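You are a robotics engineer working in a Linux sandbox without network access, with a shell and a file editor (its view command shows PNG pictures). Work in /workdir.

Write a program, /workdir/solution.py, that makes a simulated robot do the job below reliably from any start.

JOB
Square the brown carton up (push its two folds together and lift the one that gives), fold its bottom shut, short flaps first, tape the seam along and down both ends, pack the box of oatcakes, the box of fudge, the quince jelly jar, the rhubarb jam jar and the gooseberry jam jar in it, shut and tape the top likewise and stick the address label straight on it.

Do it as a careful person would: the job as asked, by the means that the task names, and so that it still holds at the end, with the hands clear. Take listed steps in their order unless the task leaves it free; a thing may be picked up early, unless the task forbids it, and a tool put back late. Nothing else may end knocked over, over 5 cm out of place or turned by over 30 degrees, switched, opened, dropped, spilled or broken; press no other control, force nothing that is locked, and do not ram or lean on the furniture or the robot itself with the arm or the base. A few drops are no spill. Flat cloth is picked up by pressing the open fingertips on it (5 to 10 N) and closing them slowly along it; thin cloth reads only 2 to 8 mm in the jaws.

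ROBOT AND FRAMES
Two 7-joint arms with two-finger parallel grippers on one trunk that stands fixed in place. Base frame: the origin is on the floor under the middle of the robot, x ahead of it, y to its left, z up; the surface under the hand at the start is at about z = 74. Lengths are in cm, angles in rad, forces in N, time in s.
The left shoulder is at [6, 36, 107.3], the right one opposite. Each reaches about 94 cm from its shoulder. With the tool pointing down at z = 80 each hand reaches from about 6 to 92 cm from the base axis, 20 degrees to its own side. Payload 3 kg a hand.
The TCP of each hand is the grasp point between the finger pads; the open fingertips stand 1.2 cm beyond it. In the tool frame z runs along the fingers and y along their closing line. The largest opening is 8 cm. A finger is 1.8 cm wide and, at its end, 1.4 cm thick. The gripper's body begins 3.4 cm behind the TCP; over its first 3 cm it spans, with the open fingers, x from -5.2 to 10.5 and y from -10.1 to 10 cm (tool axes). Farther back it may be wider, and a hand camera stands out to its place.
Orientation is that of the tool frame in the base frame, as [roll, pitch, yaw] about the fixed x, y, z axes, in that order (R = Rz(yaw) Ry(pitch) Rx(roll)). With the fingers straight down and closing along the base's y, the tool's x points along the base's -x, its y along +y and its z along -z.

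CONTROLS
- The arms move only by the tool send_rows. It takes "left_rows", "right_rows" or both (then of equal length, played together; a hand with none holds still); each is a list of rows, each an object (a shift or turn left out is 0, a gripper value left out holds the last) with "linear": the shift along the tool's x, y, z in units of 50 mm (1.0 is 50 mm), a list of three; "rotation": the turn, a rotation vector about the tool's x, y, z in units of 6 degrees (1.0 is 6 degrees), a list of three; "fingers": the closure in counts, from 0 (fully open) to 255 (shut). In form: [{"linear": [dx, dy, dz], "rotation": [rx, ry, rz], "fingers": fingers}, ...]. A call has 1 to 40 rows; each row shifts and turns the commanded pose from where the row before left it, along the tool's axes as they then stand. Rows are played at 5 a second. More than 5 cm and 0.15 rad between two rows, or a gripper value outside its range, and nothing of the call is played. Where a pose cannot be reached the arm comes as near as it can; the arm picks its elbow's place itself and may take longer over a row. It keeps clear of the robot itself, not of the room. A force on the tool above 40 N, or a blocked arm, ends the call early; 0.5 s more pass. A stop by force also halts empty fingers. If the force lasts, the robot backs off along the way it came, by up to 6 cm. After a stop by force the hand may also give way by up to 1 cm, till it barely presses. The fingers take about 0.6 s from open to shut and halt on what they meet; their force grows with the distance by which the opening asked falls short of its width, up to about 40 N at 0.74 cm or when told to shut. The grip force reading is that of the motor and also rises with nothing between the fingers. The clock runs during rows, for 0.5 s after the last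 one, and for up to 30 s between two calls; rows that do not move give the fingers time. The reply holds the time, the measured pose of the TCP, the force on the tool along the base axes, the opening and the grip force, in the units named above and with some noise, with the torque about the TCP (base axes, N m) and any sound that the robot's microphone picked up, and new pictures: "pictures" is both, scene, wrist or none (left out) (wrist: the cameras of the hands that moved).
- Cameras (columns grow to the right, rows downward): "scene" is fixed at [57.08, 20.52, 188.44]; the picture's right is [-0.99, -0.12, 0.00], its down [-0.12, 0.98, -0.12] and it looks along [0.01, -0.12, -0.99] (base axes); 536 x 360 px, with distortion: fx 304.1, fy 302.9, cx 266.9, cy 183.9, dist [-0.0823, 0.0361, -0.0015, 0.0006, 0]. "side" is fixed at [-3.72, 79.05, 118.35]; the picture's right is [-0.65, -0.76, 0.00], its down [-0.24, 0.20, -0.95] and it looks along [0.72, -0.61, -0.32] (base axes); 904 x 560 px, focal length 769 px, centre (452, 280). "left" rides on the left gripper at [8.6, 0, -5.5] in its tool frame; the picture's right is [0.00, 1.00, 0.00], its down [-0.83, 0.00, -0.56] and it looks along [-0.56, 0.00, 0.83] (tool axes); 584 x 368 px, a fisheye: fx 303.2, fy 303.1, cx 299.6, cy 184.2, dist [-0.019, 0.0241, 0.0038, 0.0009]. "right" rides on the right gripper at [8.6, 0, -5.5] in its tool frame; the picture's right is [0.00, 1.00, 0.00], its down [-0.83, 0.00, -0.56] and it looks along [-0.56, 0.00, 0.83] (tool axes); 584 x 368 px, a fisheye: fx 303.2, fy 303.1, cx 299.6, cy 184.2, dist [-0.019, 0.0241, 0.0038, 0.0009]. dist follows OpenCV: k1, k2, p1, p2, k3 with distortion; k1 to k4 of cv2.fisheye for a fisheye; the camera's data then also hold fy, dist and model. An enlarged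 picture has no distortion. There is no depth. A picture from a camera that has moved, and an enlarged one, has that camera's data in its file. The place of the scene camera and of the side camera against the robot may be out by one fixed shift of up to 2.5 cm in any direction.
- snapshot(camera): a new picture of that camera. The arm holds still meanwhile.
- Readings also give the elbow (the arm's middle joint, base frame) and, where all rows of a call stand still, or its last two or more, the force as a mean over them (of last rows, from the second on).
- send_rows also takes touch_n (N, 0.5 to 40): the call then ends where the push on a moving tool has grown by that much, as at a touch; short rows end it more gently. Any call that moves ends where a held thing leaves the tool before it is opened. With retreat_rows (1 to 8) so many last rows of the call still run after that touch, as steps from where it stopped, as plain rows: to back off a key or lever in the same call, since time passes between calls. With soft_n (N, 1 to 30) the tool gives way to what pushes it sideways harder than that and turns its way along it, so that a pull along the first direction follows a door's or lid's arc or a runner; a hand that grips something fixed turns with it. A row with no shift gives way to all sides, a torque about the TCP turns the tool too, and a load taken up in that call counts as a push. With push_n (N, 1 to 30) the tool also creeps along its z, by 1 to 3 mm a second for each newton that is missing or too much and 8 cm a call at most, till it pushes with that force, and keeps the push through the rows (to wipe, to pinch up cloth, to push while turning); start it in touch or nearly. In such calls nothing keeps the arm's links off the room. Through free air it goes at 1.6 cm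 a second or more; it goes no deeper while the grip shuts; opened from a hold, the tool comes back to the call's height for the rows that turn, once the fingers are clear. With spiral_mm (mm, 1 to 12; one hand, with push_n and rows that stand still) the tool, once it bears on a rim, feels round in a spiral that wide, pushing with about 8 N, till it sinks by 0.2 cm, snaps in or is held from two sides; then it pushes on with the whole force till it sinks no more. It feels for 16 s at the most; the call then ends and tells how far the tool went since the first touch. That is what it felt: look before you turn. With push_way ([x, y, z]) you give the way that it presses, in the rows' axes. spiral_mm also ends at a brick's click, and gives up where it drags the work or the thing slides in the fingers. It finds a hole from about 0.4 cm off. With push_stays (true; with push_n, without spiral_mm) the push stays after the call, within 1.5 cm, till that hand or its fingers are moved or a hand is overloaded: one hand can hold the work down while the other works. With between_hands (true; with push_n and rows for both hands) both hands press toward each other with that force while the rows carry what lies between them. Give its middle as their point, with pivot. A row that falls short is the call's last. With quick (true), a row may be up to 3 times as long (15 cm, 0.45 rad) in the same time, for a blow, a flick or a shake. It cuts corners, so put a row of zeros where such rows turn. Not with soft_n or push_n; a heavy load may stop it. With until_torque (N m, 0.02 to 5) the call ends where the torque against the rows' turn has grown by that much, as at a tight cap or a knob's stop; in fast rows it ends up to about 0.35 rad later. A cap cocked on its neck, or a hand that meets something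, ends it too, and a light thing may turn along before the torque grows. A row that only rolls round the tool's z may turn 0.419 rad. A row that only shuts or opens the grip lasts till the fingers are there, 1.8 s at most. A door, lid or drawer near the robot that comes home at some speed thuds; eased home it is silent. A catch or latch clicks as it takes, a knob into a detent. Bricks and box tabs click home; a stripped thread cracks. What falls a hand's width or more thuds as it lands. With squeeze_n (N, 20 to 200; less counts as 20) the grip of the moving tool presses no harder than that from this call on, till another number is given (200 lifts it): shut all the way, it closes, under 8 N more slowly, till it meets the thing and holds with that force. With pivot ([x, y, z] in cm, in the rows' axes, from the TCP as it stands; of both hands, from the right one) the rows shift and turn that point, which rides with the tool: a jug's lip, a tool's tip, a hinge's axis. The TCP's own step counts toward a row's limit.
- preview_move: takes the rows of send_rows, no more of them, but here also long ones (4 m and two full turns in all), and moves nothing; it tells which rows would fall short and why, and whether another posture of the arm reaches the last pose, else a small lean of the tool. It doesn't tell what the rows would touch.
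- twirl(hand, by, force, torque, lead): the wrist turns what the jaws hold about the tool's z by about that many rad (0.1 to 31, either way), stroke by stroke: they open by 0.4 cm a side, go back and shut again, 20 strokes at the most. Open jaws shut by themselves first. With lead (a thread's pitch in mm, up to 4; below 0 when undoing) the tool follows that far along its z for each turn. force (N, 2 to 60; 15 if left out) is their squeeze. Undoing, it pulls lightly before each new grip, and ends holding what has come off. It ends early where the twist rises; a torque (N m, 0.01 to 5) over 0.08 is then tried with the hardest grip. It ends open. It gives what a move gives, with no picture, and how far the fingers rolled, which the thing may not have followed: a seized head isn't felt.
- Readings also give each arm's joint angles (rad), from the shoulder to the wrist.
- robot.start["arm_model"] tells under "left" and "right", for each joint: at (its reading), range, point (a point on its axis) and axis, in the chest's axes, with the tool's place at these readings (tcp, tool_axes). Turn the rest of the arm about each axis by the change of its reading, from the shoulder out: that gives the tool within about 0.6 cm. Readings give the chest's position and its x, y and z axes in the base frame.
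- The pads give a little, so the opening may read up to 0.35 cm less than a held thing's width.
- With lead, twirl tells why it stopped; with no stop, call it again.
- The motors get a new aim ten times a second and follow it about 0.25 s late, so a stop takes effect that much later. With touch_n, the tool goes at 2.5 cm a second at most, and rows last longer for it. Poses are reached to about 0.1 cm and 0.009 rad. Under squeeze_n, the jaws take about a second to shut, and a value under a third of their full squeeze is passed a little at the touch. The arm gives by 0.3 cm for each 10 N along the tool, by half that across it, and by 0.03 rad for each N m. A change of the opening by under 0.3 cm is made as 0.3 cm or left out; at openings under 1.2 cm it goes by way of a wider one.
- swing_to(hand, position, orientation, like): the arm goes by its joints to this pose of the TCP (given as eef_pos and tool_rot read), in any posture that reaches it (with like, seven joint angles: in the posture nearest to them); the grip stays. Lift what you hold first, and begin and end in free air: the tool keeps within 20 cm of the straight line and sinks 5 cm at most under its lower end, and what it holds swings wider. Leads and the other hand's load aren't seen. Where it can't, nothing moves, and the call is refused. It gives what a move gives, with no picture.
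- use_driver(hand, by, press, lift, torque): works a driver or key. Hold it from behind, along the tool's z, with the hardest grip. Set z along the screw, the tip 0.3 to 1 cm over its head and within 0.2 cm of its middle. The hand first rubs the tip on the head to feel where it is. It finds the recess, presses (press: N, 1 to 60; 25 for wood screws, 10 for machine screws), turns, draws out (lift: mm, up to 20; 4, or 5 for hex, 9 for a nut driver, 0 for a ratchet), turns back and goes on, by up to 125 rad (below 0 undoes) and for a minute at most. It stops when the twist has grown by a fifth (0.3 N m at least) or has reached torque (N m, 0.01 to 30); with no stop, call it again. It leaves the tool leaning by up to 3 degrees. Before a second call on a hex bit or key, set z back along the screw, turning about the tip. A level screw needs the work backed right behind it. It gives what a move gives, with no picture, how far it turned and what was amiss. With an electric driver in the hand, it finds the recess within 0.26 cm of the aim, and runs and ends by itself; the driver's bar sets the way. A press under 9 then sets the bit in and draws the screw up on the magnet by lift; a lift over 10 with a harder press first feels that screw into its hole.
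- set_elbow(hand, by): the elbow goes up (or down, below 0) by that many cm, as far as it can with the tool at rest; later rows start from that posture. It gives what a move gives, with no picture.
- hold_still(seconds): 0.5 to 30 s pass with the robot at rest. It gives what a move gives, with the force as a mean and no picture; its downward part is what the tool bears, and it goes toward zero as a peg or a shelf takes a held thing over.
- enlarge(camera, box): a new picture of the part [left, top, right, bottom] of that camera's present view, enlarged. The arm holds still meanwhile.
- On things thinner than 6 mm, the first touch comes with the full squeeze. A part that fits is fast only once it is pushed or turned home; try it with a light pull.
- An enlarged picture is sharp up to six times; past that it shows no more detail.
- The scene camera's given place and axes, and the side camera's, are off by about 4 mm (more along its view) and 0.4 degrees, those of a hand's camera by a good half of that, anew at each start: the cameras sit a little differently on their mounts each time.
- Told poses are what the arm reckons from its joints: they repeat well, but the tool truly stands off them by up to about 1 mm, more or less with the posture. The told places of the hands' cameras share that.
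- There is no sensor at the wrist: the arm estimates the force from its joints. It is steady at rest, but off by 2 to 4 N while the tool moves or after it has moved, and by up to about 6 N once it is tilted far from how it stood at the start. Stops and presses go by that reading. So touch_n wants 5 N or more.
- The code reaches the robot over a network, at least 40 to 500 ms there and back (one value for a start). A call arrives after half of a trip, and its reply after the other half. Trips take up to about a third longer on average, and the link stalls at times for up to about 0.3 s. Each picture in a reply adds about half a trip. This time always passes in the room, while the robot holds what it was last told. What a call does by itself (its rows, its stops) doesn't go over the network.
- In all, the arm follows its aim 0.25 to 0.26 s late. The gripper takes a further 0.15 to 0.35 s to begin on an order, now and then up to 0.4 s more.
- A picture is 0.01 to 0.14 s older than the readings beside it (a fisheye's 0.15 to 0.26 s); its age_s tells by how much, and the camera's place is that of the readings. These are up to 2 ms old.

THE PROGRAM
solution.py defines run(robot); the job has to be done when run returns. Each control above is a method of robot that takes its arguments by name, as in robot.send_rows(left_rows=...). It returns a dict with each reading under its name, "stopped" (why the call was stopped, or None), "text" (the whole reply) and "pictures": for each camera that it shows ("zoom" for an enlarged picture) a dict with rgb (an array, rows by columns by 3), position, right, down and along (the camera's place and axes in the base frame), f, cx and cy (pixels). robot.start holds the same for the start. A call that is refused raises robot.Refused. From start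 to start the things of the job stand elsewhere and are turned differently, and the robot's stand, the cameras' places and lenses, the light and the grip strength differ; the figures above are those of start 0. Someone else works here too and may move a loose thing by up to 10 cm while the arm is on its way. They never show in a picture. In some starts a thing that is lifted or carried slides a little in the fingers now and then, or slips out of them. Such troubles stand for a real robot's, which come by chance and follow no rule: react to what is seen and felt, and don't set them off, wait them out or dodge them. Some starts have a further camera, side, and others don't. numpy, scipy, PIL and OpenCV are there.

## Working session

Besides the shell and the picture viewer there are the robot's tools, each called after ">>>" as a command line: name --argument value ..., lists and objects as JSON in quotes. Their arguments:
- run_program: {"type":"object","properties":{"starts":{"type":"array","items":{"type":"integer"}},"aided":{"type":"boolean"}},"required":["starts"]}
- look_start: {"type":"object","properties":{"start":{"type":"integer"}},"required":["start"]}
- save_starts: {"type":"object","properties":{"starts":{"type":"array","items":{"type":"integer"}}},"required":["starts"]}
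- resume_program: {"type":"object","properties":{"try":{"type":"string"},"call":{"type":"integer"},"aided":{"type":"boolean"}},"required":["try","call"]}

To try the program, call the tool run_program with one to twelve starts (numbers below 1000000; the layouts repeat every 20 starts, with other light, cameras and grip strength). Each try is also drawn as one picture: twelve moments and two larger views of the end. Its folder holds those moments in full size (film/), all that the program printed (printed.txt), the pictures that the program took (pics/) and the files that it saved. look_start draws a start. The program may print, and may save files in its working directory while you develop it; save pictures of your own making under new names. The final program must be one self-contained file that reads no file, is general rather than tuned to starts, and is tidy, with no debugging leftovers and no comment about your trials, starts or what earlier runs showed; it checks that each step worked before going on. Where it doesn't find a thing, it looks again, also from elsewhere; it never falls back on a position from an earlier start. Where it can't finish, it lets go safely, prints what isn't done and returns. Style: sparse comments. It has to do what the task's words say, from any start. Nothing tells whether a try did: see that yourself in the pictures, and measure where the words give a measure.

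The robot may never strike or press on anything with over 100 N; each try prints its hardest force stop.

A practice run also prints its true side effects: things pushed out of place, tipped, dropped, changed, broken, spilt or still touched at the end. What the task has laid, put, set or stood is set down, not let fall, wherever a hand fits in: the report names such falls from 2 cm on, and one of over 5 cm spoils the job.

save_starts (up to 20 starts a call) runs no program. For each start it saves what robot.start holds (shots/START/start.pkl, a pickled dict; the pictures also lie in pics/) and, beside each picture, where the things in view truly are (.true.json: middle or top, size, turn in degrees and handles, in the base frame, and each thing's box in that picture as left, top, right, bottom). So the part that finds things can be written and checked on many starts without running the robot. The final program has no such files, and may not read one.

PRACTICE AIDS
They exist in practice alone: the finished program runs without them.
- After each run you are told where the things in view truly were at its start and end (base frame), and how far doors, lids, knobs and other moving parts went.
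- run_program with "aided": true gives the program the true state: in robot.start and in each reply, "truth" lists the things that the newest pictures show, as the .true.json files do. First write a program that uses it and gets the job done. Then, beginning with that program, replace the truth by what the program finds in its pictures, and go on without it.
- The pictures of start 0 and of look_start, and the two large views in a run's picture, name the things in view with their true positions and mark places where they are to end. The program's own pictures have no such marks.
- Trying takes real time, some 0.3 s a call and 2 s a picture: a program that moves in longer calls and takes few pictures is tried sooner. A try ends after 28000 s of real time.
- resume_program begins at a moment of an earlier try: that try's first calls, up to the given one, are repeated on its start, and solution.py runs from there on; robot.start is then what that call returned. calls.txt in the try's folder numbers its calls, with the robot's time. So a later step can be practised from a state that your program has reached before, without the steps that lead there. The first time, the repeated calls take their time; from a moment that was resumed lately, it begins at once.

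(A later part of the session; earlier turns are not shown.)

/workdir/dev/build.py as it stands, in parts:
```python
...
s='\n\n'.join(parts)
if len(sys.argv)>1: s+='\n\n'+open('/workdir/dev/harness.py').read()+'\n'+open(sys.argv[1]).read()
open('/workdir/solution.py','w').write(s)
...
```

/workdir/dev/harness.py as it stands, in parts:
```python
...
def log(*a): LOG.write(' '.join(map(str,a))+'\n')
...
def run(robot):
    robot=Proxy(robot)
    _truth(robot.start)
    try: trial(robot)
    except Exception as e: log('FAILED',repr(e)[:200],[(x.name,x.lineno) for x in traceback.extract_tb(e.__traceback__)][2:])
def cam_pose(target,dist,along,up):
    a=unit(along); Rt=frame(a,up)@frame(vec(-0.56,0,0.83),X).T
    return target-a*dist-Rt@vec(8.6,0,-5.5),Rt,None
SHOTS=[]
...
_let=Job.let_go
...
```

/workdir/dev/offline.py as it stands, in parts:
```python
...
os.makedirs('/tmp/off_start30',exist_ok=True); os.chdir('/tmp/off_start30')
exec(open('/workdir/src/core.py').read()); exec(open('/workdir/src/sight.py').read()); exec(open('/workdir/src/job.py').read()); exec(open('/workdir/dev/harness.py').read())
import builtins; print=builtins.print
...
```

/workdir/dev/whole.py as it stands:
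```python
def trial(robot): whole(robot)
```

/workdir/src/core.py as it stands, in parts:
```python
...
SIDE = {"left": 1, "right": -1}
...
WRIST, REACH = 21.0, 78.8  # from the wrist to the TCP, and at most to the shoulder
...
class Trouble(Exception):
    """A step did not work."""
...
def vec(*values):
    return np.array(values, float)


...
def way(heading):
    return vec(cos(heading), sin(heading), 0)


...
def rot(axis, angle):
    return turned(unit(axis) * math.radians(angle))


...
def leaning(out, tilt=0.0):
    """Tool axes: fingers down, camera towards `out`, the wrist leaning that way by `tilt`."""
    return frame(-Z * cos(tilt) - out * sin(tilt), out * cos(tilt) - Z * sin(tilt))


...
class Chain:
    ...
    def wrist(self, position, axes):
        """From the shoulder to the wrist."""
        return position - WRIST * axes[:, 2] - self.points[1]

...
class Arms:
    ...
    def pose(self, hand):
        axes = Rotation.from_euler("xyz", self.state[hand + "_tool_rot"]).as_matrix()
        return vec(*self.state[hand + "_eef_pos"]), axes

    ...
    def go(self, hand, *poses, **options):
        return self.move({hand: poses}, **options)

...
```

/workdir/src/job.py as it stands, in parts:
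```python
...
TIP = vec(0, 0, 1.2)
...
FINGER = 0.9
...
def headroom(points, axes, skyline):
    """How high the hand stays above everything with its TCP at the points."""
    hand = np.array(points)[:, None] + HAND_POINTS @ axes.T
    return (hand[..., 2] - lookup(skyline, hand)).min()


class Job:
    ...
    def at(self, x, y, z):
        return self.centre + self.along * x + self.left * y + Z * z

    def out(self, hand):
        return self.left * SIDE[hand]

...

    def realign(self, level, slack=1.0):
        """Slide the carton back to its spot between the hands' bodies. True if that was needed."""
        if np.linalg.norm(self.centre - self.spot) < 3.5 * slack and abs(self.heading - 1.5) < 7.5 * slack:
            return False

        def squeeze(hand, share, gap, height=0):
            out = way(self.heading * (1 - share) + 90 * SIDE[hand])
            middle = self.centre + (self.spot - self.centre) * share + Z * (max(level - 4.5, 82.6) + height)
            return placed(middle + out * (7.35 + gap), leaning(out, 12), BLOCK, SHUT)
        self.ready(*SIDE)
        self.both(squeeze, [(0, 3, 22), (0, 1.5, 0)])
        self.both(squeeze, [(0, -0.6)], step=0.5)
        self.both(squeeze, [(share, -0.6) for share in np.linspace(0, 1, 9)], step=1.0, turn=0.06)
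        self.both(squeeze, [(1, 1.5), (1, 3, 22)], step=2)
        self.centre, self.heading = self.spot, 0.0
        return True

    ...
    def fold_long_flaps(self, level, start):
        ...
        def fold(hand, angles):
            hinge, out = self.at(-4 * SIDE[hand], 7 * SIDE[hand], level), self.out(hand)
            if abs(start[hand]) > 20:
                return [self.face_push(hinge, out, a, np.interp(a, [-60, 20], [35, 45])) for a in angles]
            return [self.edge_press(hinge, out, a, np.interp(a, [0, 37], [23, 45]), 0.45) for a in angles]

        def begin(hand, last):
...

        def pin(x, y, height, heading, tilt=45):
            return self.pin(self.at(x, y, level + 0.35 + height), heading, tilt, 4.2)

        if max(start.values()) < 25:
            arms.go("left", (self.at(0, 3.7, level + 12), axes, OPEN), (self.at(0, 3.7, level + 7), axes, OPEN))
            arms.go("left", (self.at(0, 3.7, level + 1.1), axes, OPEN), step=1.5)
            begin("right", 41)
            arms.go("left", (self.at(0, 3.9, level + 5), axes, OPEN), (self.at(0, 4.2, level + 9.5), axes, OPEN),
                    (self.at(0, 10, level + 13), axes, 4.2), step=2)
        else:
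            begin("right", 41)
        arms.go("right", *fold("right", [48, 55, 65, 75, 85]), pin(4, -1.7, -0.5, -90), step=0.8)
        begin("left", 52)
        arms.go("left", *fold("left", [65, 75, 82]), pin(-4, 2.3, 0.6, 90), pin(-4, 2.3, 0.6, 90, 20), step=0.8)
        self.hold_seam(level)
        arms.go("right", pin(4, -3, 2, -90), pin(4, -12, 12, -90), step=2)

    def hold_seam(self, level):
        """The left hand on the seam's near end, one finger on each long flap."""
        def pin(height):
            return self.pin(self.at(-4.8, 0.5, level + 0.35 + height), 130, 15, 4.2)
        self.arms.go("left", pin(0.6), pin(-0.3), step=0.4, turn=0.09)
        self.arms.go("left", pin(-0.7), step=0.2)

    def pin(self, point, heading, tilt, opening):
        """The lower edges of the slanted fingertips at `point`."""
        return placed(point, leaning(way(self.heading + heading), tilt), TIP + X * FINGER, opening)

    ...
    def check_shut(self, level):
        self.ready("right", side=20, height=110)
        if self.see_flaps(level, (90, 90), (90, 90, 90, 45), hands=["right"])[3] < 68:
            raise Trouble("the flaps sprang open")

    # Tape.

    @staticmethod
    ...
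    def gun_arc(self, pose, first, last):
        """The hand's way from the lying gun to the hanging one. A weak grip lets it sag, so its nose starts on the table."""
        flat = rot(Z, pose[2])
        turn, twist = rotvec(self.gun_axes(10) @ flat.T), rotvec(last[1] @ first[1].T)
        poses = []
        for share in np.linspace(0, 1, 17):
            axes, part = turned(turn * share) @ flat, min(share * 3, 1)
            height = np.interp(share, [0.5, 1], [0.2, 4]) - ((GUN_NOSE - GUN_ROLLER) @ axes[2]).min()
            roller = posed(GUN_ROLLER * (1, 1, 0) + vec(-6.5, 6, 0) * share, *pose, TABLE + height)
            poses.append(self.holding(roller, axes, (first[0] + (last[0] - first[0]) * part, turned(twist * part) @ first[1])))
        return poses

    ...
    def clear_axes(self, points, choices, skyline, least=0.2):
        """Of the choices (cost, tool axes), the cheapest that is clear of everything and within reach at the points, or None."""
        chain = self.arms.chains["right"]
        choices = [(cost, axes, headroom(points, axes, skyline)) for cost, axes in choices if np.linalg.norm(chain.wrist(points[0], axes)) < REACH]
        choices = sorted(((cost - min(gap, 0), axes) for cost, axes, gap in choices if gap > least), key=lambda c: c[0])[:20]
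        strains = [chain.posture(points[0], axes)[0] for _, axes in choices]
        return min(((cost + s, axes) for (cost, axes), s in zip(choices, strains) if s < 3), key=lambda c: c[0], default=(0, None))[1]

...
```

```bash
cd /workdir; python3 - <<'EOF'
s=open('src/job.py').read()
def rep(a,b,n=1):
    global s
    assert s.count(a)==n,(a,s.count(a))
    s=s.replace(a,b)
rep('''            hinge, out = self.at(-4 * SIDE[hand], 7 * SIDE[hand], level), self.out(hand)
''','''            hinge, out = self.at(-0.5 - 4.5 * SIDE[hand], 7 * SIDE[hand], level), self.out(hand)
''')
rep('''        def pin(x, y, height, heading, tilt=45):
            return self.pin(self.at(x, y, level + 0.35 + height), heading, tilt, 4.2)
''','''        def pin(x, y, height, heading, tilt=45, roll=0):
            return self.pin(self.at(x, y, level + 0.35 + height), heading, tilt, 4.2, roll)
''')
rep('''pin(4, -1.7, -0.5, -90), step=0.8)
        begin("left", 52)
        arms.go("left", *fold("left", [65, 75, 82]), pin(-4, 2.3, 0.6, 90), pin(-4, 2.3, 0.6, 90, 20), step=0.8)
        self.hold_seam(level)
''','''pin(4, -1.3, -0.1, -90), step=0.8)
        begin("left", 52)
        arms.go("right", pin(4, -1.4, 0.3, -90), pin(4, -2.9, 0.2, -90), pin(4, -2.9, -0.4, -90), step=0.5)
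        # The near finger crosses the seam in the air.
        arms.go("left", *fold("left", [65, 75, 82]), pin(-5, 1.7, 0.5, 90), pin(-5, 1.9, 0.8, 90, 20, 10), pin(-4.8, 0.5, 0.8, 130, 15, 10), step=0.8)
        self.hold_seam(level)
''')
rep('''pin(4, -3, 2, -90), pin(4, -12''','''pin(4, -4, 2, -90), pin(4, -12''')
rep('''        self.arms.go("left", pin(0.6), pin(-0.3), step=0.4, turn=0.09)
''','''        self.arms.go("left", pin(0.3), pin(-0.3), step=0.4, turn=0.09)
''')
rep('''    def pin(self, point, heading, tilt, opening):''','''    def pin(self, point, heading, tilt, opening, roll=0):''')
rep('''leaning(way(self.heading + heading), tilt), TIP + X * FINGER, opening)''','''leaning(way(self.heading + heading), tilt) @ rot(X, roll), TIP + X * FINGER, opening)''')
rep('''            raise Trouble("the flaps sprang open")
''','''            raise Trouble("the flaps sprang open")
        if not self.in_place(1.6):
            raise Trouble("the carton has slid away")
''')
rep('''    def realign(self, level, slack=1.0):
        """Slide the carton back to its spot between the hands' bodies. True if that was needed."""
        if np.linalg.norm(self.centre - self.spot) < 3.5 * slack and abs(self.heading - 1.5) < 7.5 * slack:
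''','''    def in_place(self, slack):
        return np.linalg.norm(self.centre - self.spot) < 3.5 * slack and abs(self.heading - 1.5) < 7.5 * slack

    def realign(self, level, slack=1.0):
        """Slide the carton back to its spot between the hands' bodies. True if that was needed."""
        if self.in_place(slack):
''')
rep('''vec(-6.5, 6, 0) * share''','''vec(-6.5 - np.clip(pose[0] - 65, 0, 6), 6, 0) * share''')
rep('''        choices = [(cost, axes, headroom(points, axes, skyline)) for cost, axes in choices if np.linalg.norm(chain.wrist(points[0], axes)) < REACH]
''','''
        def reached(axes):
            return np.linalg.norm(chain.wrist(points[0], axes)) < REACH and np.linalg.norm(chain.wrist(points[0] - axes[:, 2] * 9, axes)[:2]) > 26
        choices = [(cost, axes, headroom(points, axes, skyline)) for cost, axes in choices if reached(axes)]
''')
open('src/job.py','w').write(s)
h=open('dev/harness.py').read()
h=h.replace("""    except Exception as e: log('FAILED',repr(e)[:200],[(x.name,x.lineno) for x in traceback.extract_tb(e.__traceback__)][2:])
""","""    except Exception as e:
        log('FAILED',repr(e)[:200],[(x.name,x.lineno) for x in traceback.extract_tb(e.__traceback__)][2:])
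        if JOB[0]: _let(JOB[0])
""")
open('dev/harness.py','w').write(h)
EOF
python3 dev/build.py dev/whole.py; python3 dev/smoke.py 3 2>/dev/null | tail -5; cat dev/plans.py | head -30
```

```text
=== STEP 7 shutting and taping the top call 257 t=490
=== STEP 8 sticking the label on call 336 t=665
=== END call 374 t=742
exec(open('/workdir/dev/offline.py').read())
seen={}
for f in sorted(glob.glob('/workdir/runs/0*/state_*_2.pkl'),reverse=True):
    run=f.split('/')[-2]; k=int(run.split('start')[1])%20
    if k not in seen: seen[k]=(run,int(f.split('_')[-2]))
for k,(run,call) in sorted(seen.items()):
    j=job_of(run,call); t=j.room_to_square(); c=vec(*t[:2],0); h=t[2]
    carton=rectangle(-11.8,11.8,-17,17)
    parts=[(j.to_any,np.r_[carton,rectangle(-4,4,-19.5,19.5)]),(j.to_tall,np.r_[rectangle(-12,12,17,25),rectangle(-2.5,2.5,17,32)]),(j.to_roll,np.r_[rectangle(-10.4,10.4,-22,-17),rectangle(-2.5,2.5,-30,-17)])]
    r=[lookup(l,c+posed(p,0,0,h)).min() for l,p in parts]+[c[0]+posed(rectangle(-4.8,4.8,-3,17),0,0,h)[:,0].min()-j.edge-1,np.linalg.norm(c-way(h+90)*21.5-(6,-36,0))-26,np.linalg.norm(c+rot(Z,h)@(-35.8,4.7,0)-(6,36,0))-21]
    s=j.work_spot(); x,y,_=s
    r2=[lookup(l,s+p).min() for l,p in [(j.to_any,rectangle(-11,15,-9,9)),(j.to_roll,rectangle(-10,9,-18.5,18.5))]]+[81-np.hypot(x+4,y-34),np.hypot(x-33.3,y+14)-23.5,x-44]
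    print(k,'edge',j.edge,'flat',np.round(t),np.round(r,1),'spot',s[:2],np.round(r2,1))
for k,(run,call) in sorted(seen.items()):
    j=job_of(run,call); j.spot=j.centre=j.work_spot(); j.heading=0; j.gun_home=j.gun; sk=j.skyline(BOTTOM_UP)
    print(k,[round(headroom([j.gun_grip(j.gun+(0,dy,0))[0]],j.gun_grip(j.gun)[1],sk),2) for dy in (2,1,0,-1,-2,-3)],end='; ')
```

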